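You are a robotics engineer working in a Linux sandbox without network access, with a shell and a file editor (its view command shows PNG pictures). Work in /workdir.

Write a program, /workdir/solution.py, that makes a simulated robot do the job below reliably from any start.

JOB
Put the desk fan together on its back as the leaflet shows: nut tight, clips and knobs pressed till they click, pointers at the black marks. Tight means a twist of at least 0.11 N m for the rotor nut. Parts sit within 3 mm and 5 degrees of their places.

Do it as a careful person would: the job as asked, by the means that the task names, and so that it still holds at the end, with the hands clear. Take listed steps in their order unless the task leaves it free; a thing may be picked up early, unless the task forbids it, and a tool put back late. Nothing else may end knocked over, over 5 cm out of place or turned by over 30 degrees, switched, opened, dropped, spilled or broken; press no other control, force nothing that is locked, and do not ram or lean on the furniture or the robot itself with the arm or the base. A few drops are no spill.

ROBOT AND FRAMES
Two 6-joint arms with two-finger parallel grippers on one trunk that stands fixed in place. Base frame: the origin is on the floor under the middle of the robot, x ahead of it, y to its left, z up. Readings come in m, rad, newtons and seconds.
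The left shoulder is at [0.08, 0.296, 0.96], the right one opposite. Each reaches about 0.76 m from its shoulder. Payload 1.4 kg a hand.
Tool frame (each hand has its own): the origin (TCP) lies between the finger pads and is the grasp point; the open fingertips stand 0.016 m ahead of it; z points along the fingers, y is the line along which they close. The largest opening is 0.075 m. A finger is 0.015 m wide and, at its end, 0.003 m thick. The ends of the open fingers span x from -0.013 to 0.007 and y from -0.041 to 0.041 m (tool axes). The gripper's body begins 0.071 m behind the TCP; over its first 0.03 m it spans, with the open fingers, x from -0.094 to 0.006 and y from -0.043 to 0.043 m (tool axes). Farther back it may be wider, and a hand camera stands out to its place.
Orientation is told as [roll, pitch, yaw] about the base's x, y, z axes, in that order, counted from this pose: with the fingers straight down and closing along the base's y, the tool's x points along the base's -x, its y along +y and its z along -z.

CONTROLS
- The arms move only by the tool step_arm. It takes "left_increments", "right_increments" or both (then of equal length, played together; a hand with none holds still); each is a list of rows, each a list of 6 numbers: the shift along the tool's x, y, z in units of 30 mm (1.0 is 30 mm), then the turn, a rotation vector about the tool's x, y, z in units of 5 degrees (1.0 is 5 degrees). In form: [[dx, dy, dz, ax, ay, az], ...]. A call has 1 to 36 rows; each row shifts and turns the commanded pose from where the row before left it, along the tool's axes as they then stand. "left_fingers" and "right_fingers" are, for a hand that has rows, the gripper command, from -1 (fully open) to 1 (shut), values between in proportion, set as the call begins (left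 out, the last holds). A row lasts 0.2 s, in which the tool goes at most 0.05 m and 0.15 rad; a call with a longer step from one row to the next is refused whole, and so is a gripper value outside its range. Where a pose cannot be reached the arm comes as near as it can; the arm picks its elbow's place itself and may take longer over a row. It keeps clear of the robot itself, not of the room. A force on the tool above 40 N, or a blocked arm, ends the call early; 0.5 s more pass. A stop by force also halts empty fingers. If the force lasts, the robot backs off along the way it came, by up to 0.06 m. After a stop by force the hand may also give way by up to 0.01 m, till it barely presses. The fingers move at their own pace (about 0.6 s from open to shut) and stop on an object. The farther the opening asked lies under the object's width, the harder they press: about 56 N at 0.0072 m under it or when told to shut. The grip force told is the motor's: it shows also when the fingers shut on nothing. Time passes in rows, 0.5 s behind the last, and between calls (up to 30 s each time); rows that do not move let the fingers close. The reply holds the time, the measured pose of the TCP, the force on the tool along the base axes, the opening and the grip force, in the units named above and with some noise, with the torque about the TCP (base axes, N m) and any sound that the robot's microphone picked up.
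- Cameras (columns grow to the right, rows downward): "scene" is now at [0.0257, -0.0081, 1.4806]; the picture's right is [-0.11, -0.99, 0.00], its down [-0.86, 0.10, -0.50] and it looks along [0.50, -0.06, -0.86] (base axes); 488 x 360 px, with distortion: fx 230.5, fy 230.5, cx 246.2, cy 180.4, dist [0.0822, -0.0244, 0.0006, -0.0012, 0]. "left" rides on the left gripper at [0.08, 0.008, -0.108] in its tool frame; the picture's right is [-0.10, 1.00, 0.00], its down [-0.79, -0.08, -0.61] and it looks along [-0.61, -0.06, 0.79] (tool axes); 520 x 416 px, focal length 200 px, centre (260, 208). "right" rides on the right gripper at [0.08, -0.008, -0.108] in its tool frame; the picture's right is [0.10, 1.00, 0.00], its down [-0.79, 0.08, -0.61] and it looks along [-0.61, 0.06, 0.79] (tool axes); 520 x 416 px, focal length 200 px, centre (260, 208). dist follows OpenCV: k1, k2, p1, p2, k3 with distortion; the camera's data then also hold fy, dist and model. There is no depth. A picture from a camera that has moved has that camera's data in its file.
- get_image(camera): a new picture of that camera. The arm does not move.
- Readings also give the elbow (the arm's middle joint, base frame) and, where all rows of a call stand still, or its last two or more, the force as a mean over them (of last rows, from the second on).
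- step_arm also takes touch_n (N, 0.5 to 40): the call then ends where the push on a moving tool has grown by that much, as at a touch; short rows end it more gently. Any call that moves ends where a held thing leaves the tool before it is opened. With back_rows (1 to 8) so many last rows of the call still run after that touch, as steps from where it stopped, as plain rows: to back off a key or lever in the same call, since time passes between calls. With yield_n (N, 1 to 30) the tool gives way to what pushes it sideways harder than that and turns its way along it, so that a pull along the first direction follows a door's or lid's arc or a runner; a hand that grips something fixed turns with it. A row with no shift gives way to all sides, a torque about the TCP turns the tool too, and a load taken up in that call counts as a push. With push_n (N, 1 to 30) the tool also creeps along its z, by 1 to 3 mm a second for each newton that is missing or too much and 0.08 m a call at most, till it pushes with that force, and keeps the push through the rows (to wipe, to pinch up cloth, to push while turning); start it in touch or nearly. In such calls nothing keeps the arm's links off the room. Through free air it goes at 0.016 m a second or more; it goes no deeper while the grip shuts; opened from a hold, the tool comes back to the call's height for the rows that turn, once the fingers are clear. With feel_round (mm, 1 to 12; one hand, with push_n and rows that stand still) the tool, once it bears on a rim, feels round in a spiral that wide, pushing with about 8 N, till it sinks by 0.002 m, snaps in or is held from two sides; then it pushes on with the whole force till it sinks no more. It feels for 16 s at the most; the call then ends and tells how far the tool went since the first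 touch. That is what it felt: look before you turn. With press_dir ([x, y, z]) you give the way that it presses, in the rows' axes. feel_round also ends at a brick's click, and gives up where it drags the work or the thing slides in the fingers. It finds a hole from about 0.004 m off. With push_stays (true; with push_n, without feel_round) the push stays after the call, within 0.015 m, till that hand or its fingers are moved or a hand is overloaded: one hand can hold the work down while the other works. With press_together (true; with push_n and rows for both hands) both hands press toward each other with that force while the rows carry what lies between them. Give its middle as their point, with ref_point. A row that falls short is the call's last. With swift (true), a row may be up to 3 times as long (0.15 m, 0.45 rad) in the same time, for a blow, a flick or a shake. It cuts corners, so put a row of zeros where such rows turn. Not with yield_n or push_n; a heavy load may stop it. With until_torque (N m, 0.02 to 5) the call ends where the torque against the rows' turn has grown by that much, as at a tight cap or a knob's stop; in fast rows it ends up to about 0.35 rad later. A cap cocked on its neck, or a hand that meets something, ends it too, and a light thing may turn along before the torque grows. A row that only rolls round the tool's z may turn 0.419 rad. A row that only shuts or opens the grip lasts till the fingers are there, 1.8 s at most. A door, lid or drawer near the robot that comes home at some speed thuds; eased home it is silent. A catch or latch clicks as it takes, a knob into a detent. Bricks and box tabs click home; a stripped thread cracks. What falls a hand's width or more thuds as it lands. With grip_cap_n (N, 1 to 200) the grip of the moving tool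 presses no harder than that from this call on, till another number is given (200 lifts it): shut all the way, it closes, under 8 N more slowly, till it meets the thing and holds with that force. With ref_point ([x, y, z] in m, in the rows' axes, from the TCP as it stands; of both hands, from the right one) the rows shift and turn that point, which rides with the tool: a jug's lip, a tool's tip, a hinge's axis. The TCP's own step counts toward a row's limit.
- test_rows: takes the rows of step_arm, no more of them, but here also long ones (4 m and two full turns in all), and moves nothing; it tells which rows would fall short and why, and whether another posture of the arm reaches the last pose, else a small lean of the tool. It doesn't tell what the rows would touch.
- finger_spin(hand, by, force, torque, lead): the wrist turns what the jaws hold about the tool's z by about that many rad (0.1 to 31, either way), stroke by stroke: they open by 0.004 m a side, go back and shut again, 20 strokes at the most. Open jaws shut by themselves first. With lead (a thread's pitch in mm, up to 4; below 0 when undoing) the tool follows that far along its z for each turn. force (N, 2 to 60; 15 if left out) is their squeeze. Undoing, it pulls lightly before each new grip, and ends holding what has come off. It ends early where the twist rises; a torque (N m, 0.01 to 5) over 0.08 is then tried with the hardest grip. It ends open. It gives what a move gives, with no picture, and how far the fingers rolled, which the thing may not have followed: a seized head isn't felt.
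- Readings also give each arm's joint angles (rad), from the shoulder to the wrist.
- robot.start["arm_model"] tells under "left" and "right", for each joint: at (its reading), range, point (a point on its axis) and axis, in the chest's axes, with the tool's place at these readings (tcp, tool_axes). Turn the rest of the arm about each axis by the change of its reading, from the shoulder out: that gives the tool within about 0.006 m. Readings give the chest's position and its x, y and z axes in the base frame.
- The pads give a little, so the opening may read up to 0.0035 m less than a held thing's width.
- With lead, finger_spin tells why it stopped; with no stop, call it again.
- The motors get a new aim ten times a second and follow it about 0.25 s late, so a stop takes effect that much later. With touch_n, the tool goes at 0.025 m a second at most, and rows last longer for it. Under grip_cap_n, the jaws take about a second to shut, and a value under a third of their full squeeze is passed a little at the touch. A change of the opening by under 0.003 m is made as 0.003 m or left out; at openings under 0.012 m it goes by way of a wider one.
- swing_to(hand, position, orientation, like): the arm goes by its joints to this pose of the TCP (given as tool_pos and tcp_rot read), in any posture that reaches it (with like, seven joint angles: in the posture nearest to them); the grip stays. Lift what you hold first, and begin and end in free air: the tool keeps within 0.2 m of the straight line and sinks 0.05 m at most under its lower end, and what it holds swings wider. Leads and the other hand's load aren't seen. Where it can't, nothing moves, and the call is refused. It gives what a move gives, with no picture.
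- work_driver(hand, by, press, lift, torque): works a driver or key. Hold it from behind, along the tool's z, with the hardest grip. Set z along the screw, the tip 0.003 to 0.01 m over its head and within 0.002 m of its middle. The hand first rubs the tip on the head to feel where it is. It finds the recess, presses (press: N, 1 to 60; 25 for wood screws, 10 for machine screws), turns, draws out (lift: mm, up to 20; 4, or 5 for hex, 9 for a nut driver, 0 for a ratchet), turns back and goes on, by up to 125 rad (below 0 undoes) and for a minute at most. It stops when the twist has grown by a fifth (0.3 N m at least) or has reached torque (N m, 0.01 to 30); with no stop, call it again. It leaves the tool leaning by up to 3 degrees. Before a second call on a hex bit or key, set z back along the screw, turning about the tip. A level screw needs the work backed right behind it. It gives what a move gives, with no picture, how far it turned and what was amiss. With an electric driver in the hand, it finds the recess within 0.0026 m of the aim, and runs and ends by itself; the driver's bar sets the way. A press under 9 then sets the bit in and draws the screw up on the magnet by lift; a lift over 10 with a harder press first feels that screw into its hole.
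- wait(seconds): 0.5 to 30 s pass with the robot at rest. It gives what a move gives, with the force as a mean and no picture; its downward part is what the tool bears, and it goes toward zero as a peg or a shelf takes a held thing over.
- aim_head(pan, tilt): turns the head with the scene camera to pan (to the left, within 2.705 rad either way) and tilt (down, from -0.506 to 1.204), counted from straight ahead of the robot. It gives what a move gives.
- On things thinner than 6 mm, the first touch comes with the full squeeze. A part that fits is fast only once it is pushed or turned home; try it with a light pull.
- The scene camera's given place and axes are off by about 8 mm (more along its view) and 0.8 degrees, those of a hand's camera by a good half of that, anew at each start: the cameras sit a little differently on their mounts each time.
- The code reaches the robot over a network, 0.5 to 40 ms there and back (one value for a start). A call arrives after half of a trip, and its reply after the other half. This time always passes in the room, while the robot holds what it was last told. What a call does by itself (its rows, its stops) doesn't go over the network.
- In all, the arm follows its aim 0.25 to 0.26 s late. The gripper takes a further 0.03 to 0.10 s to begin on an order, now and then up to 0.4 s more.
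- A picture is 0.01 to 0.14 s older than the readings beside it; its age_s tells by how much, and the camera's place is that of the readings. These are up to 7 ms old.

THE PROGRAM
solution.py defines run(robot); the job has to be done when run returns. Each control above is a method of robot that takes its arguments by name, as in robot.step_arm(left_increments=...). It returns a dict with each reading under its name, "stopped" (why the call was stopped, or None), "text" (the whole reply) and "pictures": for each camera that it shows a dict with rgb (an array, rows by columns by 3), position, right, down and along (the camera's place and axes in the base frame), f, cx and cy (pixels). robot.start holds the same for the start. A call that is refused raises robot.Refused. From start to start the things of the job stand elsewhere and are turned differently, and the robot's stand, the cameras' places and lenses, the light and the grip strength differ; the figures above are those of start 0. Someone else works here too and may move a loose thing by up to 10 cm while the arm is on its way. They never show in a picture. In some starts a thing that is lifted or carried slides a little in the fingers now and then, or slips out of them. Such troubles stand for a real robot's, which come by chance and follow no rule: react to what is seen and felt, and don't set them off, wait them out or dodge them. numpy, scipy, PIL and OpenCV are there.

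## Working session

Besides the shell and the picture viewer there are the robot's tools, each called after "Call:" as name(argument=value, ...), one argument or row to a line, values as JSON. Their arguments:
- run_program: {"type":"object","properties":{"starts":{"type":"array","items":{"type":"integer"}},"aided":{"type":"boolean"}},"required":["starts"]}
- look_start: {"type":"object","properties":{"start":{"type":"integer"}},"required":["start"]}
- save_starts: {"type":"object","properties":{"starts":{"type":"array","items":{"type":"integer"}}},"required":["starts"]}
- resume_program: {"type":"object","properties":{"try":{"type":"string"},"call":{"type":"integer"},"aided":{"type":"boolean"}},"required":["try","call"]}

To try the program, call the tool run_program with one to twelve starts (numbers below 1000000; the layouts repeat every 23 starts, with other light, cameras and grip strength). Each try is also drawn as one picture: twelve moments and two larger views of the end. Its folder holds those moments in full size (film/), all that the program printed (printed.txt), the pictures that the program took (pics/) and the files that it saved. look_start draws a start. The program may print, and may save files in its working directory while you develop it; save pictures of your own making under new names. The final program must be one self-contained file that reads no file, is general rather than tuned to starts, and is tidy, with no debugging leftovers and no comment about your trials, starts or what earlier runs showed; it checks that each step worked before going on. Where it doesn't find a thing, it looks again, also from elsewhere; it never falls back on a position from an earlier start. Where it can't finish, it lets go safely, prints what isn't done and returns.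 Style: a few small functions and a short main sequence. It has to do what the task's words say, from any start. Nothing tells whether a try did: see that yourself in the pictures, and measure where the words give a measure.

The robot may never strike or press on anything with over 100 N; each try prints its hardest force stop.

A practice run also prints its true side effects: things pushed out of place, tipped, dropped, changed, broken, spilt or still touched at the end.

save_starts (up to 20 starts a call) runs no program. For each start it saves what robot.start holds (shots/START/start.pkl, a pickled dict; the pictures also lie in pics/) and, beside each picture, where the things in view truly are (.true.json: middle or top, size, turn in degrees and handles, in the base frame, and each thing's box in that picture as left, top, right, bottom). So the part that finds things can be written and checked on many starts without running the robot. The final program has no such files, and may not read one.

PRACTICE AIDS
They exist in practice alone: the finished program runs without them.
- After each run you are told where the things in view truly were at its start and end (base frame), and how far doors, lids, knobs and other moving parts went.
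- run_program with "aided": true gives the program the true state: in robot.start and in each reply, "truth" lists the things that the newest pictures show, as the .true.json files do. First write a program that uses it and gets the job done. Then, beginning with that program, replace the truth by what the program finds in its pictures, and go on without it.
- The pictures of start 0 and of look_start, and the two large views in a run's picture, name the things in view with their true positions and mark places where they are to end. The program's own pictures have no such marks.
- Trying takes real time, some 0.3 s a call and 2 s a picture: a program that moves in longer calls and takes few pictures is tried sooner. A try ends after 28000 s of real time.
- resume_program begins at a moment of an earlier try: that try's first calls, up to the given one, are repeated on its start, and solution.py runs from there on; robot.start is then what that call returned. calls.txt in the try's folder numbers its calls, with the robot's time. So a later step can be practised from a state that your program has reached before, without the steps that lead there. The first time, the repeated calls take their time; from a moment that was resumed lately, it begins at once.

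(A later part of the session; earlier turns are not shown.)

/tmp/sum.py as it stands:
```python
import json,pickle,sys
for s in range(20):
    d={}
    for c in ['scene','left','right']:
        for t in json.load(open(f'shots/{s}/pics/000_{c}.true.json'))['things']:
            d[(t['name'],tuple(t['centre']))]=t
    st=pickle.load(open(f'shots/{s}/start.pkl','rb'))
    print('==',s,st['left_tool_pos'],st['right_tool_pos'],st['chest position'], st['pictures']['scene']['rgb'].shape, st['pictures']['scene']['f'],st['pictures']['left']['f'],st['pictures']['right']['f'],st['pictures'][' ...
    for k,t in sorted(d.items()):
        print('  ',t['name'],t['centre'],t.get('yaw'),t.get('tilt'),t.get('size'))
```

```bash
cd /workdir && cat src/f_* src/g_*
```

```text
GRIP_POINT = np.array([0.0, 0.0, 0.009])
TRAVEL = 0.135


def grip_pose(kind, heading, tilt):
    """The tool's pose when it holds a part that stands at the origin."""
    R = attitude(heading, tilt)
    return pose(R, np.r_[-(R @ GRIP_POINT)[:2], kind.grip - (R @ [0.006, 0, TIP])[2]])


def opening_for(kind):
    return 2 * kind.radius + 0.014


def hand_points(gap):
    """Points that outline the fingers, the gripper's body and its camera, in the tool's frame."""
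    front = np.interp(-FINGER_BACK[:, 2], [*-FINGER_FRONT[:, 2], 0.071], [*FINGER_FRONT[:, 0], -0.094])
    finger = np.vstack([np.c_[FINGER_BACK[:, 0] * (1 - t) + front * t, FINGER_BACK[:, 1:]] for t in (0, 0.5, 1)]) + [0, gap / 2, 0]
    body = [[x, 0.043, -0.071] for x in (-0.094, -0.044, 0.006)]
    camera = [[0.08 + x, 0.03, -0.108 + z] for x in (-0.02, 0.02) for z in (-0.02, 0.02)]
    half = np.vstack([finger, body, camera])
    return np.vstack([half, half * [1, -1, 1]])


def clearance(bench, points, ignore=None):
    """How far each point is from the case and the loose parts."""
    local = apply(inv(bench.case), points)
    side = norm((np.abs(local[:, :2] - [0.025, 0]) - [0.108, 0.083]).clip(0), axis=1) - 0.017
    distance = np.maximum(np.maximum(side, WELL - norm(local[:, :2], axis=1)), local[:, 2] - CASE_TOP)
    for part in bench.loose:
        if part is not ignore:
            offset = points - part.pose[:3, 3]
            distance = np.minimum(distance, np.maximum(norm(offset[:, :2], axis=1) - part.kind.extent, offset[:, 2] - part.kind.height))
    return distance


def aloft(bench, T):
    """The pose T raised to the height at which the hand travels."""
    return shift((bench.case[2, 3] + TRAVEL - T[2, 3]) * UP) @ T


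def cheapest(options):
    return min(options, key=lambda option: option[0], default=(np.inf, None))


def swerve_of(arm, T):
    """How far the tool's heading is from the line along which the arm reaches out."""
    return wrap(np.arctan2(-T[0, 1], T[1, 1]) - arm.bearing(T[:3, 3]))


def awkwardness(bench, arm, T, gap, ignore=None):
    """A cost of working at the tool pose T: tight room, joints near their limits, and a turned wrist."""
    room = clearance(bench, apply(T, hand_points(gap)), ignore)
    strain = arm.strain(T) if room.min() > -0.002 else np.inf
    if strain < np.inf:
        strain = max(strain, arm.strain(aloft(bench, T)))
    return strain + 0.3 * swerve_of(arm, T) ** 2 + 3 * (1 - min(room.min() / 0.008, 1)) ** 2


def plan_place(bench, arm, kind, held, seat):
    """The cost and the pose of the best way to bring a held part to its seat."""
    options = []
    for yaw in np.arange(0, 6.28, kind.period or np.pi / 12):
        T = seat @ upright((0, 0, 0), yaw)
        if abs(swerve_of(arm, T @ inv(held))) < 1.5:
            options.append((awkwardness(bench, arm, T @ inv(held), opening_for(kind)) + 0.4 * abs(wrap(yaw)) * (kind in KNOBS), T))
    return cheapest(options)


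def plan_pick(bench, arm, part, seat=None):
    """The cost and the best tool pose for taking a part so that it can go on to its seat."""
    kind, options = part.kind, []
    lean = norm(part.pose[:2, 2])
    base = part.pose @ upright(0.006 * lean * UP, -yaw_of(part.pose))
    for tilt in np.radians(np.arange(0, 42, 4)):
        tools = [base @ grip_pose(kind, arm.bearing(base[:3, 3]) + swerve, tilt) for swerve in np.radians(np.arange(-48, 49, 12))]
        costs = [awkwardness(bench, arm, T, opening_for(kind), part) + 4 * tilt ** 2 for T in tools]
        for i in np.argsort(costs)[:7 if kind is ROTOR or kind in KNOBS else 1]:
            if costs[i] < cheapest(options)[0]:
                onward = 0 if seat is None else plan_place(bench, arm, kind, inv(tools[i]) @ part.pose, seat)[0]
                options.append((costs[i] + onward, tools[i]))
    return cheapest(options)


def plan_put_aside(bench, arm):
    """A free and flat place on the board for the held part."""
    kind, options = arm.kind, []
    for x, y in product(np.arange(-0.11 + kind.extent, 0.08, 0.03), np.arange(-0.3 + kind.extent, 0.3 - kind.extent, 0.03)):
        place = shift([x, y, 0] + np.r_[bench.home[:2, 3], bench.case[2, 3]])
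        if norm((place - bench.case)[:2, 3]) > 0.12 and clearance(bench, apply(place, hull(kind) * [1, 1, 0])).min() > 0.015:
            T = place @ upright((0, 0, 0), arm.bearing(place[:3, 3]) - arm.bearing(arm.pose[:3, 3]) - swerve_of(arm, arm.pose) + yaw_of(arm.pose @ arm.held))
            options.append((awkwardness(bench, arm, T @ inv(arm.held), opening_for(kind)) + 3 * x, T))
    return cheapest(options)


def plan_drag(bench, path):
    """The arm and the grip on the case's wall that carry it farthest along a path of poses, and how many steps that is."""
    options = []
    for arm in bench.arms:
        for side, across, tilt in product((1, 2, 3), (1, -1), (0.1, 0.25, 0.4, 0.52)):
            grip = upright((0, 0, 0), side * np.pi / 2) @ pose(attitude(across * np.pi / 2, tilt), (0.0915, 0, CASE_TOP - 0.006))
            strains = list(takewhile(np.isfinite, (arm.strain(T @ grip) for T in path)))
            while strains and np.isinf(arm.strain(aloft(bench, path[len(strains) - 1] @ grip))):
                strains.pop()
            if strains and arm.strain(aloft(bench, path[0] @ grip)) < np.inf:
                options.append((max(strains) + tilt - len(strains), arm, grip, len(strains)))
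    if not options:
        raise Trouble("the case is out of reach")
    return cheapest(options)[1:]


def easy(arm, T):
    """Whether the arm can work at the tool pose T and back off from it."""
    return max(arm.strain(T), arm.strain(shift(0.03 * UP) @ T)) < 0.8


def plan_turning(bench, kind, place, enough):
    """The arm, its tilt and the headings (clockwise) through which it can best turn a part that sits at the place."""
    options = []
    for arm, tilt in product(bench.arms, np.radians([3, 10, 17, 24, 31, 38])):
        sides = [arm.bearing(place) + way * np.arange(0.06, enough / 2, 0.12) for way in (1, -1)]
        before, after = (list(takewhile(lambda heading: easy(arm, shift(place) @ grip_pose(kind, heading, tilt)), side)) for side in sides)
        if before and after:
            options.append((8 * tilt - len(before + after), arm, tilt, before[::-1] + after))
    if not options:
        raise Trouble(f"the {kind.name} is out of reach")
    return cheapest(options)[1:]


# Tool poses for the left arm, mirrored for the right: x, y, height above the board, heading and tilt in degrees.
PARKED = (0.33, 0.36, 0.25, 0, 10)
LOOKOUTS = [(0.44, 0.28, 0.24, 0, 15), (0.48, 0.12, 0.23, -35, 15), (0.52, 0.27, 0.16, 0, 20), (0.5, 0.4, 0.17, 10, 15),
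            (0.58, 0.2, 0.16, -10, 28), (0.42, 0.3, 0.15, 0, 3), (0.42, 0.15, 0.15, -25, 3)]


def over(bench, arm, x, y, z, heading, tilt):
    side = 1 if arm is bench.left else -1
    level = 0.75 if bench.case is None else bench.case[2, 3]
    return pose(attitude(side * np.radians(heading), np.radians(tilt)), (x, side * y, level + z))


def lift(bench, arm):
    arm.rise(bench.case[2, 3] + TRAVEL)


def park(bench, arm):
    if norm(gap_to(arm.pose, over(bench, arm, *PARKED))[:3]) > 0.04:
        lift(bench, arm)
        arm.move(over(bench, arm, *PARKED), 0.035)


def go_above(bench, arm, T, **options):
    """Travel to above the tool pose T, with the other arm out of the way."""
    park(bench, bench.right if arm is bench.left else bench.left)
    lift(bench, arm)
    arm.move(T if T[2, 3] > bench.case[2, 3] + TRAVEL else aloft(bench, T), 0.03, **options)


def distance(a, b):
    return norm((a.pose - b.pose)[:2, 3])


def note(bench, part):
    bench.loose = [other for other in bench.loose if distance(other, part) > part.kind.extent + 0.005] + [part]


def note_parts(bench, view, kinds):
    """Add what the view shows of these kinds to the loose parts."""
    view = view.without(apply(bench.case, CASE_HULL))
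    for kind in kinds:
        clear = view
        for other in bench.loose:
            if other.kind.period and other.kind is not kind:
                clear = clear.without(apply(other.pose, hull(other.kind)))
        places = [place for place in spots(clear, kind, bench.case[2, 3]) if any(arm.may_reach(place) for arm in bench.arms)]
        for part in find_parts(clear, kind, places)[::-1]:
            note(bench, part)


def lying(bench, kind):
    return [part for part in bench.loose if part.kind is kind]


def search(bench, kind):
    """Look from one place after another till a part of that kind shows."""
    arms = sorted(bench.arms, key=lambda arm: -arm.pose[0, 3])
    for arm in arms:
        for lookout in [None] + LOOKOUTS:
            if lookout:
                go_above(bench, arm, over(bench, arm, *lookout))
            note_parts(bench, bench.look(arm), [other for other in (ROTOR, GRILLE) if other is not kind and lying(bench, other)] + [kind])
            say("  search", arm.side, lookout, len(lying(bench, kind)))  #dev
            if lying(bench, kind):
                return
    raise Trouble(f"no {kind.name} is to be seen")


def drag_case(bench, goal):
    """Slide the case over the board by its wall."""
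    for attempt in range(5):
        span = gap_to(bench.case, goal) * [1, 1, 0, 0, 0, 1]
        if norm(span[:2]) < (0.008 if attempt else 0.015) and abs(span[5]) < (0.1 if attempt else 0.25):
            return
        count = int(max(norm(span[:2]) / 0.015, abs(span[5]) / 0.09)) + 1
        path = [moved(bench.case, span * t / count) for t in range(count + 1)]
        arm, grip, count = plan_drag(bench, path)
        say("drag", arm.side, count, len(path), mm(twist(grip)))  #dev
        go_above(bench, arm, bench.case @ grip, opening=0.044)
        bench.watch(arm)
        arm.move(shift(0.04 * UP) @ bench.case @ grip)
        bench.watch(arm)
        arm.move(bench.case @ grip, 0.012)
        arm.grip(0)
        if 0.012 < arm.gap < 0.024:
            goals = [arm.aim(T @ grip) for T in path[1:count]]
            arm.lead(np.vstack([np.linspace(a, b, 3)[1:] for a, b in zip([arm.q] + goals, goals)]))
            for _ in range(2):
                arm.follow([arm.command + np.clip(goals[-1] - arm.q, -0.04, 0.04)])
            arm.press(0)
            found = arm.pose @ inv(grip)
            bench.case = upright(np.r_[found[:2, 3], bench.case[2, 3]], yaw_of(found))
        bench.loosen(0.006, 0.06)
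        arm.grip(0.044)
        lift(bench, arm)
        bench.watch(arm)
        say(" case", mm(gap_to(goal, bench.case)))  #dev


def pick(bench, arm, part, tool, seat):
    """Take a loose part, looking at it from above and again from close by."""
    kind = part.kind
    go_above(bench, arm, tool, opening=opening_for(kind))
    view = bench.look(arm)
    bench.loose = [other for other in bench.loose if other is not part]
    near = find_parts(view, kind, [place for place in spots(view, kind, part.pose[2, 3]) if norm(place - part.pose[:3, 3]) < 0.025], True)
    if not near:
        show(view)  #dev
        raise Mishap(f"the {kind.name} isn't where it was")
    part = near[0]
    for _ in range(3):
        cost, tool = plan_pick(bench, arm, part, seat)
        say("pick", kind.name, arm.side, round(cost, 2), mm(twist(part.pose)), np.degrees([swerve_of(arm, tool), np.arccos(-tool[2, 2])]).round())  #dev
        if cost == np.inf:
            note(bench, part)
            raise Mishap(f"the {kind.name} has to be taken another way")
        arm.move(shift(0.03 * UP) @ tool, 0.02)
        view = bench.look(arm)
        fit = fit_lying(view, kind, part.pose[:3, 3], (10, 6, 3, 2, 2))
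        show(view, fit)  #dev
        say("  refit", fit.good, fit.count, round(fit.share, 2), mm(gap_to(part.pose, view.pose @ fit.pose)))  #dev
        if not (fit.good and looks_like(view, kind, fit.pose)):
            raise Mishap(f"the {kind.name} isn't where it was")
        before, part = part, Part(kind, view.pose @ fit.pose)
        if distance(before, part) < 0.008 and norm((before.pose - part.pose)[:2, 2]) < 0.1:
            break
    arm.move(shift((part.pose - before.pose)[:3, 3]) @ tool, 0.008)
    arm.grip(0)
    arm.kind, arm.held, arm.heard = kind, inv(arm.pose) @ part.pose, ""
    say("  gap", arm.gap, arm.force, mm(gap_to(inv(tool) @ before.pose, arm.held))[:3])  #dev
    arm.held[1, 3] = 0
    lift(bench, arm)


def take(bench, kind, seat):
    """Pick up the part of that kind that is best placed to go to the seat. Returns the arm that holds it."""
    if not lying(bench, kind):
        search(bench, kind)
    pairs = [(arm, part) for arm in bench.arms for part in lying(bench, kind) if arm.may_reach(part.pose[:3, 3])]
    for onward in (bench.case @ seat, None):
        cost, tool, arm, part = min(((*plan_pick(bench, *pair, onward), *pair) for pair in pairs), key=lambda plan: plan[0], default=[np.inf] * 4)
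        if cost < np.inf:
            pick(bench, arm, part, tool, onward)
            return arm
    bench.loose = [part for part in bench.loose if part.kind is not kind]
    raise Mishap(f"the {kind.name} is out of reach")


def release(arm):
    """Let go without dragging on the part, and back off to where the camera sees it well."""
    kind, arm.kind = arm.kind, None
    arm.press(0)
    arm.grip(opening_for(kind))
    arm.rise(arm.pose[2, 3] + 0.03, 0.012)


def check_hold(arm, view):
    """Measure how the part lies in the fingers. It may have slid or turned between the pads."""
    pads = lever(arm.held, GRIP_POINT)
    spreads = np.array([[1, 0.3, 1, 5, 10, 5], [4, 0.3, 4, 5, 100, 10]]) / 1000
    near, far = (fit_part(view, arm.kind, inv(arm.mount) @ arm.held, pads * spread ** 2 @ pads.T, reaches, lit=False)
                 for spread, reaches in zip(spreads, [(4, 3, 2, 2), (14, 8, 4, 3, 2)]))
    fit = far if far.count > 1.25 * near.count + 2 else near
    show(view, fit)  #dev
    say("  hold", fit is far, fit.good, near.count, far.count, round(fit.share, 2), mm(gap_to(arm.held, arm.mount @ fit.pose)))  #dev
    if fit.good:
        arm.held = arm.mount @ fit.pose


def carry(bench, arm, T, pace=0.012):
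    """Move the held part to the pose T in the case's frame."""
    arm.move(bench.case @ T @ inv(arm.held), pace)


def touch(bench, arm, T):
    """Set the held part down on the pose T with a light push. Returns the view and how far the part is off."""
    carry(bench, arm, shift(-0.003 * UP) @ T, 0.004)
    arm.press(6)
    view = bench.watch(arm)
    return view, gap_to(T, inv(bench.case) @ arm.pose @ arm.held)[:3]


def gauge(bench, arm, rest):
    """Stand the held part on the peg beside its hole. At that known height the camera tells just how it lies in the hand."""
    beside = shift(0.007 * (rest @ inv(arm.held))[:3, 1]) @ rest
    carry(bench, arm, shift(0.012 * UP) @ beside)
    view, off = touch(bench, arm, beside)
    eye, part = inv(bench.case) @ view.pose, inv(bench.case) @ arm.pose @ arm.held
    ray = part[:3, 3] - eye[:3, 3]
    guess = shift(-ray * off[2] / ray[2]) @ part
    fit = fit_part(view, arm.kind, inv(eye) @ guess, [0.002, 0.002, 0.00005, 0.005, 0.005, 0.001], lit=False)
    show(view, fit, bench.last)  #dev
    say("  gauge", fit.good, fit.count, round(fit.share, 2), mm(off), mm(gap_to(part, eye @ fit.pose))[:3])  #dev
    if fit.good and abs(off[2]) < 0.006:
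        arm.held = arm.mount @ fit.pose
    arm.rise(arm.pose[2, 3] + 0.012, 0.012)


def engage(bench, arm, seat, entry, sink):
    """Bring the held part down over its seat till it has sunk in below the height of the entry. Returns the seat as it is turned."""
    cost, T = plan_place(bench, arm, arm.kind, arm.held, bench.case @ seat)
    if cost == np.inf:
        raise Mishap(f"the {arm.kind.name} has to be taken another way")
    seat = inv(bench.case) @ T
    rest = shift((entry - seat[2, 3]) * UP) @ seat
    go_above(bench, arm, T @ inv(arm.held))
    check_hold(arm, bench.watch(arm))
    carry(bench, arm, shift(0.025 * UP) @ rest, 0.02)
    check_hold(arm, bench.watch(arm))
    lead = np.zeros(3)
    for attempt in range(9):
        if not arm.kind.period and attempt % 4 == (0 if arm.kind is NUT else 1):
            gauge(bench, arm, rest)
        probe = circle(0, 0.0015, 3)[0][attempt % 3] * (attempt > 2)
        carry(bench, arm, shift(lead + probe + 0.012 * UP) @ rest)
        bench.watch(arm)
        miss = touch(bench, arm, shift(lead + probe) @ rest)[1] + lead
        say("  peck", attempt, mm(miss), arm.force, rel(arm.kind, rest))  #dev
        if miss[2] < -sink:
            return seat
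        lead[:2] -= 0.5 * miss[:2]
        arm.rise(arm.pose[2, 3] + 0.012, 0.012)
    raise Mishap(f"the {arm.kind.name} doesn't go on")


def examine(bench, arm, kind, seat):
    """How a part that should be on its seat lies, in the case's frame; None if it isn't there."""
    view = bench.watch(arm)
    sideways = 0.003 if kind.period else 0.0004
    fit = fit_part(view, kind, inv(view.pose) @ bench.case @ seat, [sideways, sideways, 0.004, 10 * sideways, 10 * sideways, 0.1], (8, 5, 3, 2, 2))
    found = inv(bench.case) @ view.pose @ fit.pose
    show(view, fit, bench.last)  #dev
    say("  examine", fit.good, fit.count, round(fit.share, 2), mm(gap_to(seat, found)), rel(kind, seat))  #dev
    if fit.good and kind in KNOBS:
        return found @ upright((0, 0, 0), pointer_line(view, kind, fit.pose))
    return found if fit.good else None


def stroke(arm, kind, tools, push, **options):
    """Come down on a mounted part, turn it along the tool poses while pushing on it, and let go. Returns whether it met a stop."""
    arm.move(tools[0], 0.006)
    arm.grip(0)
    arm.kind = kind
    arm.press(push)
    stopped = arm.lead([arm.aim(T) for T in tools[1:]], push, **options)
    release(arm)
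    return bool(stopped)


def put_aside(bench, arm):
    """Stand the held part on the board."""
    lift(bench, arm)
    cost, T = plan_put_aside(bench, arm)
    if cost == np.inf:
        raise Trouble(f"there is no place for the {arm.kind.name}")
    go_above(bench, arm, T @ inv(arm.held))
    check_hold(arm, bench.look(arm))
    arm.move(shift(0.015 * UP) @ T @ inv(arm.held), 0.02)
    arm.move(shift(-0.003 * UP) @ T @ inv(arm.held), 0.004)
    arm.press(6)
    note(bench, Part(arm.kind, T))
    release(arm)
```

```bash
cd /workdir && cat src/h_*; cat dev/build.sh dev/full.py dev/sum.py dev/ed.py; ls dev; ls runs | tail
```

```text
def locate_case(bench):
    """Find the case with the head's camera, turning the head if need be."""
    for pan, tilt in ((0, 0.85), (0, 1.0), (0.3, 0.85), (-0.3, 0.85)):
        bench.robot.aim_head(pan=pan, tilt=tilt)
        if bench.find_case():
            return
    raise Trouble("the case isn't to be seen")


def survey(bench):
    """Find the case and the parts, and learn where the cameras and the arms truly are."""
    for arm in bench.arms:
        arm.swing(arm.aim(over(bench, arm, *PARKED)))
    locate_case(bench)
    for arm in bench.arms[::-1]:
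        calibrated, sightings = False, 0
        for lookout in LOOKOUTS:
            go_above(bench, arm, over(bench, arm, *lookout), opening=0.075)
            calibrated = calibrated or bench.calibrate(arm)
            view = bench.look(arm)
            note_parts(bench, view, KINDS)
            sightings += view.sighted
            say(" survey", arm.side, calibrated, view.sighted, bench.last.count, round(bench.last.share, 2), mm(twist(bench.case)))  #dev
            if calibrated and sightings >= 2 and lookout is not LOOKOUTS[1]:
                break
        else:
            raise Mishap(f"the {arm.side} camera doesn't show the case")
    bench.home = bench.case
    say(" loose", *["%s %s" % (part.kind.name, mm(twist(part.pose))[[0, 1, 2, 3, 4]].round().astype(int)) for part in bench.loose])  #dev


def pull_case(bench):
    """Bring the case near enough for the wrist to turn freely over the fan's shaft."""
    drag_case(bench, upright(bench.home[:3, 3] + [-0.085, -0.005, 0]))


def turn_case(bench):
    """Turn the case so that its knob shafts are in the left arm's reach, with all pegs over the board."""
    drag_case(bench, upright(bench.home[:3, 3] + [-0.05, 0.01, 0], np.pi / 2))


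def lay_in(bench, kind, seat, entry):
    """Put on a part that sits by its own weight."""
    arm = take(bench, kind, seat)
    seat = engage(bench, arm, seat, entry, 0.0045)
    if entry > seat[2, 3] + 0.01:
        touch(bench, arm, seat)
    release(arm)
    bench.loosen(0.002, 0.02)
    found = examine(bench, arm, kind, seat)
    if found is None:
        raise Mishap(f"the {kind.name} isn't on its seat")
    if norm((found - seat)[:3, 3]) > 0.003 or norm(found[:2, 2]) > 0.05:
        note(bench, Part(kind, bench.case @ found))
        raise Mishap(f"the {kind.name} doesn't sit flat")
    bench.fitted.append(Part(kind, seat))


def fit_rotor(bench):
    pull_case(bench)
    lay_in(bench, ROTOR, ROTOR_SEAT, THREAD_TOP)


def start_nut(bench):
    """Set the nut on the thread and give it its first turn."""
    arm = take(bench, NUT, NUT_SEAT)
    engage(bench, arm, NUT_SEAT, THREAD_TOP, 0.0012)
    axis = shift((arm.pose @ arm.held)[:3, 3])
    tools = [axis @ upright((0, 0, 0), -yaw) @ inv(axis) @ arm.pose for yaw in np.arange(0.08, 1.3, 0.08)]
    arm.lead([arm.q] + [arm.aim(T) for T in takewhile(lambda T: easy(arm, T), tools)], 6, until_torque=0.16)
    bench.fitted.append(Part(NUT, NUT_SEAT))
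    release(arm)


def fit_nut(bench):
    """Screw the nut down stroke by stroke. Pushing on it keeps the case from turning along.

    A stroke that ends by torque is followed by a short one without that limit. If the whole case then turns, the nut is tight.
    """
    pull_case(bench)
    if bench.fitted[-1].kind is not NUT:
        start_nut(bench)
    middle = shift(0.0025 * UP) @ NUT_SEAT
    home = (bench.case @ middle)[:3, 3]
    arm, tilt, headings = plan_turning(bench, NUT, home, 3.2)
    grips = [grip_pose(NUT, heading, tilt) for heading in headings]
    say("turning", arm.side, len(grips), np.degrees(tilt))  #dev
    if norm(arm.pose[:3, 3] - home) > 0.05:
        go_above(bench, arm, shift(home) @ grips[len(grips) // 2], opening=opening_for(NUT))
    stopped = proved = False
    for _ in range(int(60 / (headings[0] - headings[-1]))):
        first = len(grips) // 2 if stopped or proved else 0
        for grip in (grips[len(grips) // 2], grips[first]):
            arm.move(shift(home + 0.025 * UP) @ grip)
        bench.loosen(0.004, 0.1)
        yaw = yaw_of(bench.case)
        found = examine(bench, arm, NUT, middle)
        if found is None:
            raise Mishap("the nut isn't to be seen on the thread")
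        if proved and wrap(yaw_of(bench.case) - yaw) < -0.08:
            if found[2, 3] > NUT_SEAT[2, 3] + 0.002:
                raise Trouble("the nut is stuck on the thread")
            return
        drift = (bench.case @ middle)[:3, 3] - home
        if stopped:
            stroke(arm, NUT, [shift(home + drift) @ grip for grip in grips[first:first + 3]], 10)
            stopped, proved = False, True
        else:
            tools = [shift(home + drift * share) @ grip for share, grip in zip(np.linspace(1, 0, len(grips) - first), grips[first:])]
            stopped, proved = stroke(arm, NUT, tools, 15, until_torque=0.16), False
    raise Mishap("the nut doesn't get tight")


def fit_grille(bench):
    turn_case(bench)
    lay_in(bench, GRILLE, GRILLE_SEAT, CASE_TOP)


def snap_on(bench, kind, peg):
    """Press a clip or a knob onto its peg till it clicks."""
    arm = take(bench, kind, shift((*peg, CASE_TOP)))
    seat = engage(bench, arm, shift((*peg, CASE_TOP)), PEG_TOP, 0.003)
    for force in (14, 19, 23, 27):
        if "snap" not in arm.heard:
            arm.press(force)
    say("  pressed", arm.heard, arm.force, mm(gap_to(seat, inv(bench.case) @ bench.watch(arm).pose @ inv(arm.mount) @ arm.held)))  #dev
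    if "snap" not in arm.heard:
        raise Mishap(f"the {kind.name} doesn't click")
    bench.pegs.remove(peg)
    bench.fitted.append(Part(kind, seat))
    release(arm)
    bench.loosen(0.002, 0.02)
    examine(bench, arm, kind, seat)  #dev


def fit_clip(bench, pin):
    if pin in bench.pegs:
        snap_on(bench, CLIP, pin)


def fit_knob(bench, kind, shaft):
    """Press a knob on, then turn it till its pointer is at the mark, along the case's x axis."""
    if shaft in bench.pegs:
        snap_on(bench, kind, shaft)
    seat = shift((*shaft, CASE_TOP))
    arm, tilt, headings = plan_turning(bench, kind, (bench.case @ seat)[:3, 3], 1.7)
    middle, span = np.mean(headings), headings[0] - headings[-1]
    for attempt in range(8):
        above = shift((bench.case @ seat)[:3, 3] + 0.03 * UP)
        if norm((arm.pose - above)[:2, 3]) > 0.03:
            go_above(bench, arm, above @ grip_pose(kind, middle, tilt), opening=opening_for(kind))
        arm.move(above @ grip_pose(kind, middle, tilt))
        found = examine(bench, arm, kind, seat)
        if found is None:
            raise Mishap(f"the {kind.name}'s pointer isn't to be seen")
        error = yaw_of(found)
        say("  pointer", np.degrees(error).round(1))  #dev
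        if abs(error) < np.radians(2):
            return
        arc = np.linspace(0.5, -0.5, int(min(abs(error), span) / 0.1) + 3) * np.clip(error, -span, span)
        arm.move(above @ grip_pose(kind, middle + arc[0], tilt))
        bench.watch(arm)
        stroke(arm, kind, [shift((bench.case @ seat)[:3, 3]) @ grip_pose(kind, middle + yaw, tilt) for yaw in arc], 5)
        bench.loosen(0.002, 0.02)
    raise Mishap(f"the {kind.name}'s pointer doesn't stay at the mark")


def recover(bench):
    """Empty the hands, lift them, and make sure of where the case is."""
    arm = max(bench.arms, key=lambda arm: arm.pose[0, 3])
    if arm.holds:
        put_aside(bench, arm)
    arm.kind = None
    arm.press(0)
    arm.grip(max(arm.gap, 0.044))
    lift(bench, arm)
    if not bench.look(arm).sighted:
        go_above(bench, arm, over(bench, arm, *LOOKOUTS[1]))
        if not bench.look(arm).sighted:
            park(bench, arm)
            locate_case(bench)


def persist(bench, step, *args):
    """Do a step, and try again after a mishap."""
    for attempt in range(7):
        try:
            if attempt:
                recover(bench)
            return step(bench, *args)
        except Mishap as mishap:
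            print(f"Trying again: {mishap}.")
            say("MISHAP", mishap)  #dev
    raise Trouble("it failed too often")


def withdraw(bench):
    """Set down what is still held, and take both hands clear."""
    for arm in bench.arms:
        try:
            if arm.holds:
                put_aside(bench, arm)
            park(bench, arm)
        except (Trouble, bench.robot.Refused) as trouble:
            print(f"The {arm.side} hand stays where it is: {trouble}.")


STEPS = [("survey", survey), ("rotor", fit_rotor), ("nut", fit_nut), ("grille", fit_grille),
         *((f"clip {i + 1}", fit_clip, pin) for i, pin in enumerate(PINS)),
         *((kind.name, fit_knob, kind, shaft) for kind, shaft in zip(KNOBS, SHAFTS))]


def run(robot):
    bench = Bench(robot)
    for i, (name, *step) in enumerate(STEPS):
        try:
            persist(bench, *step)
        except (Trouble, robot.Refused) as trouble:
            print(f"Stopped at the {name}: {trouble}. Not done: {', '.join(step[0] for step in STEPS[max(i, 1):])}.")
            break
    else:
        print("The fan is put together.")
    withdraw(bench)
#!/bin/bash
# usage: build.sh [experiment file [checkpoint file]]; without arguments: the final program
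cd /workdir
if [ -z "$1" ]; then cat src/*.py | grep -v '#dev$' > solution.py; else cat src/*.py dev/log.py "$1" > solution.py; fi
if [ -n "$2" ]; then echo "STATE='$(base64 -w0 $2)'" >> solution.py; fi
python -c "import ast;ast.parse(open('/workdir/solution.py').read())"
def run(robot):
    robot=Logged(robot); first=0
    if 'STATE' in globals():
        bench=restore(robot); first=bench.step
    else: bench=Bench(robot)
    for i,(name,*step) in list(enumerate(STEPS))[first:]:
        bench.step=i; checkpoint(bench); say('=====',name)
        try: persist(bench,*step)
        except (Trouble,robot.Refused) as trouble:
            print('STOPPED at',name,trouble); say('GAVE UP',trouble); break
    else: print('done')
    withdraw(bench)
    if _T[0]:
        robot.aim_head(pan=0,tilt=0.85); robot.get_image(camera='scene')
        say('FINAL',*['%s:%s'%(k.name[:2],rel(k,T)[5:]) for k,T in [(ROTOR,ROTOR_SEAT),(NUT,NUT_SEAT),(GRILLE,GRILLE_SEAT)]+[(CLIP,shift((*p,CASE_TOP))) for p in PINS]+[(k,shift((*p,CASE_TOP))) for k,p in zip(KNOBS,SHAFTS)]])
import sys,glob,re
n=int(sys.argv[1]) if len(sys.argv)>1 else 1
for run in sorted(glob.glob('/workdir/runs/*'))[-n:]:
    try: lines=open(run+'/dbg.txt').read().split('\n')
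    except Exception as e: print(run,e); continue
    out=[]
    for l in lines:
        w=l.split()
        if len(w)<2: continue
        if w[1]=='=====': out.append('|'+w[2][:2]+(w[3] if w[2]=='clip' else '')+'@'+w[0])
        elif w[1]=='peck': out[-1]+='.'
        elif w[1]=='drag': out[-1]+='d'
        elif w[1]=='pointer': out[-1]+='p'
        elif w[1]=='search': out[-1]+='s'
        elif w[1]=='MISHAP': out.append('[%s %s]'%(w[0],' '.join(w[2:]).replace('the ','')))
        elif w[1]=='GAVE': out.append('**'+l+'**')
        elif w[1]=='STOPPED' and 'torque' not in l: out.append('{%s %s}'%(w[0],l.split('):')[-1].split(';')[0][:50]))
        elif w[1]=='HEARD' and w[2]!='snap': out.append('<%s %s>'%(w[0],' '.join(w[2:])))
        elif w[1]=='FINAL': out.append('\n    '+re.sub(r'\[ *','[',re.sub(r'  +',' ',l)))
    print(run.split('/')[-1],' '.join(out))
import glob
def _f(k): return glob.glob('/workdir/src/%s_*.py'%k)[0] if len(k)==1 else k
def sub(f,a,b,n=1):
    f=_f(f); s=open(f).read(); assert s.count(a)>=1,(f,a); open(f,'w').write(s.replace(a,b) if n==0 else s.replace(a,b,n))
def cut(f,a,b,new):
    f=_f(f); s=open(f).read(); i=s.index(a); j=s.index(b,i+1) if b else len(s); open(f,'w').write(s[:i]+new+s[j:])
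base.py
build.sh
cal1.py
cal2.py
cal3.py
e1.py
e10.py
e11.py
e12.py
e13.py
e14.py
e15.py
e16.py
e17.py
e2.py
e3.py
e4.py
e5.py
e6.py
e7.py
e8.py
e9.py
ed.py
env.py
fing1.py
fing2.py
fing3.py
full.py
learn.py
learn2.py
log.py
mk.py
mont.py
ov.py
rd.py
size.py
stiff.py
sum.py
t1.py
t2.py
t3.py
t4.py
t5.py
t6.py
t7.py
vis.py
026_start2
027_start2
028_start1
029_start1
030_start1
031_start1
032_start0
032_start13
032_start3
032_start6
```

```bash
cd /workdir && cat dev/log.py; python dev/sum.py 4
```

```text
import pickle,base64,zlib
_out=open('dbg.txt','w')
np.set_printoptions(linewidth=200,suppress=True,precision=4)
def say(*a): print(_N[0],*a,file=_out,flush=True)
def mm(x): return np.r_[np.asarray(x)[:3]*1000,np.degrees(np.asarray(x)[3:])].round(1)
def AT(x,y,z,h,t): return pose(attitude(np.radians(h),np.radians(t)),(x,y,z))
_N=[0]; _T=[None]
class Logged:
    def __init__(s,robot):
        s._r=robot; s.start=robot.start; s.Refused=robot.Refused; s._f=open('log.pkl','wb')
        pickle.dump(('start',{},robot.start,None),s._f)
    def __getattr__(s,name):
        f=getattr(s._r,name)
        def g(*a,**k):
            r=f(*a,**k); _N[0]+=1
            pickle.dump((name,k,r,None),s._f); s._f.flush()
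            if r.get('truth'): _T[0]=r['truth']
            if r.get('stopped'): say('STOPPED',r['stopped'])
            if r.get('heard'): say('HEARD',r['heard'])
            return r
        return g
def true(name):
    c=[x for x in _T[0] or [] if 'case' in x['name']]
    W=upright(np.r_[c[0]['centre'][:2],0.748],np.radians(c[0]['yaw']+90))@shift([-0.025,0,0]) if c else np.eye(4)
    for x in _T[0] or []:
        if name in x['name'] and 'centre' in x: say('   TRUE',x['name'],x['centre'],'yaw',x['yaw'],'tilt',x.get('tilt'),x.get('foot_top_z'),'rel',(apply(inv(W),x['centre'])*1000).round(1))
def _plain(x):
    if isinstance(x,Kind): return ('KIND',x.name)
    if isinstance(x,Part): return ('PART',x.kind.name,x.pose)
    if isinstance(x,list): return [_plain(y) for y in x]
    return x
def _rich(x):
    K={k.name:k for k in (ROTOR,NUT,GRILLE,CLIP)+KNOBS}
    if isinstance(x,tuple) and isinstance(x[0],str): return K[x[1]] if x[0]=='KIND' else Part(K[x[1]],x[2])
    if isinstance(x,list): return [_rich(y) for y in x]
    return x
def checkpoint(b):
    st=[{k:_plain(v) for k,v in o.__dict__.items() if k not in('robot','arms','left','right','last','reply')} for o in (b,b.left,b.right)]
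    open('ck_%d.pkl'%_N[0],'wb').write(pickle.dumps((_N[0],st)))
def restore(robot):
    _N[0],st=pickle.loads(base64.b64decode(STATE))
    b=Bench.__new__(Bench); b.arms=b.left,b.right=Arm.__new__(Arm),Arm.__new__(Arm)
    for o,d in zip((b,b.left,b.right),st):
        o.__dict__.update({k:_rich(v) for k,v in d.items()}); o.robot=robot; o.__dict__.setdefault('bend',np.zeros(6))
    return b
def show(view,*fits):
    S=3; im=cv2.resize((view.image*(0.75+0.25*view.free[...,None])).clip(0,255).astype(np.uint8)[:,:,::-1],None,fx=S,fy=S,interpolation=cv2.INTER_CUBIC)
    for fit in fits:
        X=apply(fit.pose,fit.edges[:,:3])
        for i,p in enumerate(view.project(X)):
            if X[i,2]>0.02 and np.abs(p).max()<2000:
                x,y=np.round((p+0.5)*S-0.5).astype(int).tolist()
                cv2.rectangle(im,(x,y),(x+1,y+1),(0,0,255) if fit.hit[i] else (0,255,255),-1)
    cv2.imwrite('ov_%03d.jpg'%_N[0],im[::-1,::-1],[1,92])
_lk=open('looks.pkl','wb')
def keep(b,arm,view):
    d=dict(view.__dict__); d['image']=view.image.astype(np.float16); d['free']=view.free.astype(np.uint8)
    pickle.dump(dict(n=_N[0],view=d,case=b.case,tool=arm.pose,held=arm.held,kind=arm.kind and arm.kind.name,gap=arm.gap,mount=arm.mount,truth=_T[0],side=arm.side,play=arm.play,offset=arm.offset,q=arm.q,bend=arm.bend,fitted=[(p.kind.name,p.pose) for p in b.fitted]),_lk); _lk.flush()

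_NAMES={'rotor':'fan rotor','nut':'rotor nut','grille':'front grille','clip':'grille clip','blue knob':'speed knob','orange knob':'timer knob'}
_HALF={'rotor':0.012,'nut':0.007,'grille':0.010,'clip':0.006,'blue knob':0.008,'orange knob':0.008}
def rel(kind,T):
    c=[x for x in _T[0] or [] if 'case' in x['name']]
    if not c: return ''
    W=upright(np.r_[c[0]['centre'][:2],0.748],np.radians(c[0]['yaw']+90))@shift([-0.025,0,0])
    P=[((apply(inv(W),x['centre'])-T[:3,3]-_HALF[kind.name]*UP)*1000,x) for x in _T[0] if x['name']==_NAMES[kind.name]]
    if not P: return ''
    p,x=min(P,key=lambda a:norm(a[0]))
    return 'TRUE %s t%d y%d'%(p.round().astype(int),x['tilt'],wrap(x['yaw']-c[0]['yaw'],360))
032_start0 |su@0 |ro@19d. |nu@55. |gr@227d... |cl1@275. |cl2@300.. {331  the arm was blocked} |cl3@337. |cl4@361......... |bl@443..pp |or@492...ppp 
    561 FINAL ro:[-3 -1 0] t0 y-59 nu:[0 1 1] t0 y-105 gr:[1 0 0] t0 y-59 cl:[0 1 0] t0 y163 cl:[0 0 0] t0 y31 cl:[0 1 0] t0 y-150 cl:[0 0 0] t0 y-149 bl:[0 1 0] t0 y1 or:[0 1 0] t0 y0
032_start13 |su@0 |ro@19d. |nu@57.. |gr@258d. |cl1@293. {312  the arm was blocked (hand on something outside)} |cl2@318. |cl3@342. |cl4@366........ {438  the arm was blocked} |bl@444.p |or@470.ppp 
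    523 FINAL ro:[0 -4 0] t0 y0 nu:[1 0 1] t0 y-106 gr:[1 0 0] t0 y-61 cl:[-1 -1 0] t0 y-150 cl:[-1 1 0] t0 y105 cl:[1 -1 0] t0 y-148 cl:[1 0 0] t0 y153 bl:[0 -1 0] t0 y1 or:[-1 -1 0] t0 y-2
032_start3 |su@0 |ro@19d. |nu@56..... |gr@256d. |cl1@292 [298 clip isn't where it was]......... [377 clip doesn't go on]. |cl2@413.. {444  the arm was blocked} |cl3@450... |cl4@491ssssssssss. |bl@534.p |or@560.ppp 
    615 FINAL ro:[-1 -3 0] t0 y-1 nu:[0 -1 1] t0 y-119 gr:[0 0 0] t0 y-61 cl:[0 -1 0] t0 y164 cl:[0 0 0] t0 y74 cl:[1 0 0] t0 y53 cl:[1 0 0] t0 y169 bl:[0 -1 0] t0 y0 or:[0 -1 0] t0 y-1
032_start6 |su@0 |ro@19d. |nu@57. |gr@251d.. |cl1@292.. |cl2@329. |cl3@354. |cl4@378 [381 clip isn't where it was]ssss [410 case isn't where it was]. |bl@446..pp |or@495.pp 
    536 FINAL ro:[0 -4 0] t0 y-1 nu:[1 0 1] t0 y-106 gr:[1 0 0] t0 y-60 cl:[0 0 0] t0 y162 cl:[0 1 0] t0 y-165 cl:[1 0 0] t0 y-151 cl:[1 0 0] t0 y107 bl:[1 0 0] t0 y1 or:[0 -1 0] t0 y-2
```

```bash
cd /workdir && for r in 032_start0 032_start13; do echo $r; grep -E "=====|peck|gauge|MISHAP|pressed|hold" runs/$r/dbg.txt | sed 's/  */ /g' | cut -c1-170 | sed -n '/grille/,$p'; done
```

```text
032_start0
227 ===== grille
252 hold False True 107 105 0.81 [ 1.3 0. -0.9 0. 0.2 -0. ]
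254 hold False True 106 105 0.8 [ 0.2 -0. -0.1 0. 0.1 0. ]
259 peck 0 [-2.7 -3.9 0.4] [1.3 2.2 5.2] TRUE [-3 -3 0] t1 y-61
265 peck 1 [-0.7 0.9 -4.2] [4.1 4.4 4.8] TRUE [ 0 0 -5] t1 y-59
271 peck 2 [-0.7 0.9 -4.8] [1.7 2.2 5.4] TRUE [-1 1 -6] t0 y-60
275 ===== clip 1
286 hold False True 33 33 1.0 [ 1.1 -0.1 0.8 0. 0.1 -0. ]
288 hold False True 32 32 0.97 [ 0.3 -0.1 -0.2 0. -0.1 -0. ]
293 peck 0 [-0. -0.4 -6.8] [-5.4 2.5 1.9] TRUE [ 0 1 -7] t1 y164
296 pressed snap [ 3.1 -1.2 18.4] [ 0.3 -0.3 -0.3 0.1 -0.5 -0.3]
300 ===== clip 2
311 hold False True 28 30 0.76 [ 1.2 0.1 -0.2 -0. -0.2 0. ]
313 hold False True 28 33 0.78 [ 0.2 0.1 -0.6 -0. -0.1 0. ]
318 peck 0 [-3.6 -4.4 -1.9] [-3.7 -1.4 4.8] TRUE [-7 -2 0] t1 y30
323 gauge False 16 0.47 [-2.9 -6.3 -4. ] [-4.5 6.9 4. ]
329 peck 1 [ 3.2 -2.7 -4.1] [6.6 3.1 3. ] TRUE [-1 1 -4] t1 y30
333 pressed snap [-5.2 -2.4 0.3] [ 2.8 -2.6 -2.3 -0.4 -0.6 0.2]
337 ===== clip 3
347 hold False True 32 32 0.97 [ 1. 0.1 1. 0. 0.2 -0. ]
349 hold False True 30 30 0.91 [-0. -0.1 0.1 0. 0.1 -0. ]
354 peck 0 [ 0.1 -0.4 -6.8] [3.3 3.6 4. ] TRUE [ 0 1 -7] t0 y-150
357 pressed snap [ 0.8 1.5 17.4] [-0.1 0.3 0.1 0.2 -0.1 -0. ]
361 ===== clip 4
371 hold False True 24 25 0.77 [ 0.9 -0.1 0.1 0. -0. -0. ]
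373 hold False True 21 21 0.68 [ 0. 0. 0. 0. -0. -0.]
378 peck 0 [-0.4 -1.4 -1.5] [1. 2.1 5.9] TRUE [-1 0 -2] t0 y-150
383 gauge True 17 0.59 [-2.5 -1. 0. ] [-0.2 -0.9 -0. ]
389 peck 1 [ 0.7 -1.4 -2.2] [-1.9 -0.6 3.9] TRUE [-1 1 -2] t1 y-149
395 peck 2 [-0.4 0.7 -0.2] [0. 0.3 5.7] TRUE [-2 3 0] t0 y-149
401 peck 3 [-0.3 -1.8 -1.3] [4.6 3.4 5.2] TRUE [-1 2 -1] t1 y-150
407 peck 4 [ 0.8 0.7 -0.2] [-2.9 -1.8 5.4] TRUE [-2 3 0] t1 y-149
412 gauge True 20 0.69 [-2.5 -3.1 -0.1] [-0. -0.1 0.1]
418 peck 5 [ 0.3 -0.2 -1.9] [-4.8 -5.1 2.4] TRUE [-1 1 -2] t1 y-150
424 peck 6 [-0.3 -2.3 -1.5] [-1.9 -0.9 3.1] TRUE [-1 1 -2] t1 y-150
430 peck 7 [-0.2 1.7 -0.1] [-3.6 -2.2 2.7] TRUE [-3 4 0] t1 y-149
436 peck 8 [-0.4 -0.3 -6.5] [1.8 0.8 5. ] TRUE [ 0 0 -7] t1 y-149
439 pressed snap [ 2.2 1.8 18.8] [ 0.8 -2.2 -0.8 -0. 0. -0. ]
443 ===== blue knob
454 hold False True 25 23 0.78 [ 0.6 -0.1 0.1 0. 0. -0. ]
456 hold False True 27 27 0.84 [ 0.2 -0. -0.2 0. -0. -0. ]
461 peck 0 [ 0.5 -1.7 -2.6] [-7.3 1.2 3.8] TRUE [ 0 0 -2] t0 y3
466 gauge True 26 0.84 [-1.4 -1.6 -0.8] [-0.1 0.7 0.8]
472 peck 1 [-0.3 -0.3 -6.8] [-4.2 0.9 2.2] TRUE [ 0 1 -7] t1 y3
475 pressed snap [ 0.2 -0.4 18. ] [-0.4 -0.8 -0.8 0.9 -0.3 0.2]
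492 ===== orange knob
502 hold False True 31 31 1.0 [ 0.2 -0.2 0.4 0. 0. -0. ]
504 hold False True 29 29 0.94 [ 0.1 0. 0.1 -0. -0. 0. ]
509 peck 0 [ 2.9 -1.7 -0.6] [-10.1 1.7 1.8] TRUE [ 2 -1 0] t1 y-13
514 gauge True 29 0.94 [ 0.6 -2. -0.7] [0.1 0.9 0.7]
520 peck 1 [ 1.6 -1.1 -1. ] [-2.3 -0.2 2. ] TRUE [ 1 -1 -1] t1 y-13
526 peck 2 [ 0.1 -0. -5.3] [-8. 2.7 0.7] TRUE [ 0 0 -6] t2 y-13
529 pressed snap [ 3.3 -0.9 18.2] [ 0.2 -0. -0.4 1.9 -0.7 0.2]
032_start13
258 ===== grille
282 hold False True 102 102 0.8 [ 0.1 -0.1 0.2 0. -0.1 -0.1]
284 hold False True 100 99 0.78 [ 0. 0. -0. 0.1 0.1 -0. ]
289 peck 0 [-0.7 0.8 -4.6] [1.6 0.8 4. ] TRUE [-1 1 -5] t0 y-60
293 ===== clip 1
303 hold False True 33 33 1.0 [-1.1 0.1 0. -0. 0.2 0. ]
305 hold False True 30 30 0.91 [-0.3 0. 0.2 -0. 0.2 0. ]
310 peck 0 [-0.3 0.7 -6. ] [-7.3 -2.8 3.9] TRUE [ 0 0 -6] t1 y-151
314 pressed snap [-2.9 -1.4 1.1] [-0.3 0.1 0.2 -0.1 -0.3 -0. ]
318 ===== clip 2
328 hold False True 34 34 1.0 [ 0.3 -0.1 -0.1 -0. -0. -0. ]
330 hold False True 32 31 0.94 [ 0.1 -0. -0.1 0. -0.1 -0. ]
335 peck 0 [ 0.2 -0.2 -7.3] [-7.9 -2.8 2.8] TRUE [ 0 2 -6] t0 y105
338 pressed snap [-2. -0.4 18.2] [-0. -0.4 -0.7 0.4 -0.4 -0.1]
342 ===== clip 3
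352 hold False True 28 28 1.0 [-0.1 -0. -0.1 0. -0. -0. ]
354 hold False True 26 26 0.93 [ 0.1 -0. -0. 0. -0. 0. ]
359 peck 0 [-0.3 0.2 -6.3] [2.9 1.8 3.3] TRUE [ 0 0 -6] t0 y-148
362 pressed snap [ 0.1 -0.1 18.2] [-0.1 -0.1 -0.2 0.2 -0.2 -0.2]
366 ===== clip 4
377 hold False True 36 36 1.0 [ 0.7 0. 1. 0. 0.2 -0. ]
379 hold False True 32 32 0.89 [ 0.1 0.1 0. 0. -0. -0. ]
384 peck 0 [-0.7 -0.3 -1.6] [-1.5 2.7 6.1] TRUE [ 0 1 -1] t1 y151
389 gauge True 30 0.83 [-3.5 4.2 -0.7] [1.2 0.6 0.7]
395 peck 1 [ 0.7 0.3 -1. ] [ 0.8 -1.4 5.1] TRUE [ 0 0 -1] t1 y151
401 peck 2 [ 1. 0.8 -0.9] [ 2.6 -3.2 4.4] TRUE [ 0 1 -1] t1 y151
407 peck 3 [-2.7 -2.3 1.3] [-4.1 5.2 3.3] TRUE [-3 0 1] t1 y151
413 peck 4 [-2. -1. 1.4] [-1. 1.5 5.4] TRUE [-4 0 1] t1 y151
418 gauge True 30 0.83 [-7.1 0.1 1.3] [-2.4 -1.2 -1.3]
424 peck 5 [ 0.5 -0.2 -0.2] [ 2.1 -2.2 5.1] TRUE [3 1 1] t1 y151
430 peck 6 [-1. -0.8 -1.5] [ 1.5 -1.1 3.9] TRUE [ 0 1 -1] t1 y152
436 peck 7 [ 4.8 2.2 -6.6] [ 2.1 -1.5 3.8] TRUE [ 1 0 -6] t2 y153
440 pressed snap [ 3.1 -2.9 1.2] [ 0.4 0.6 -0.6 0.3 -0.7 0.1]
444 ===== blue knob
454 hold False True 28 28 0.9 [ 0.2 -0. 0.1 -0. -0. -0. ]
456 hold False True 27 28 0.87 [ 0.1 0. -0.1 -0. -0. 0. ]
461 peck 0 [-0.1 -0.6 -7.2] [ 2.7 -2.7 4.3] TRUE [-1 -1 -7] t0 y1
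464 pressed snap [-0.7 0.7 17.6] [-0.2 -0.9 -0.9 0.3 -0.2 -0.1]
470 ===== orange knob
480 hold False True 30 30 0.91 [ 0.6 0. 0.9 -0. 0. 0. ]
482 hold False True 34 34 1.0 [-0.2 -0.2 0.2 0. 0.1 -0. ]
487 peck 0 [-0.1 1.7 -8.1] [-4.9 3.5 4.4] TRUE [-1 0 -6] t1 y-44
490 pressed snap [ 0.2 0.1 17.7] [-0. 1.4 -2.1 1.4 -0.2 -0.1]
```

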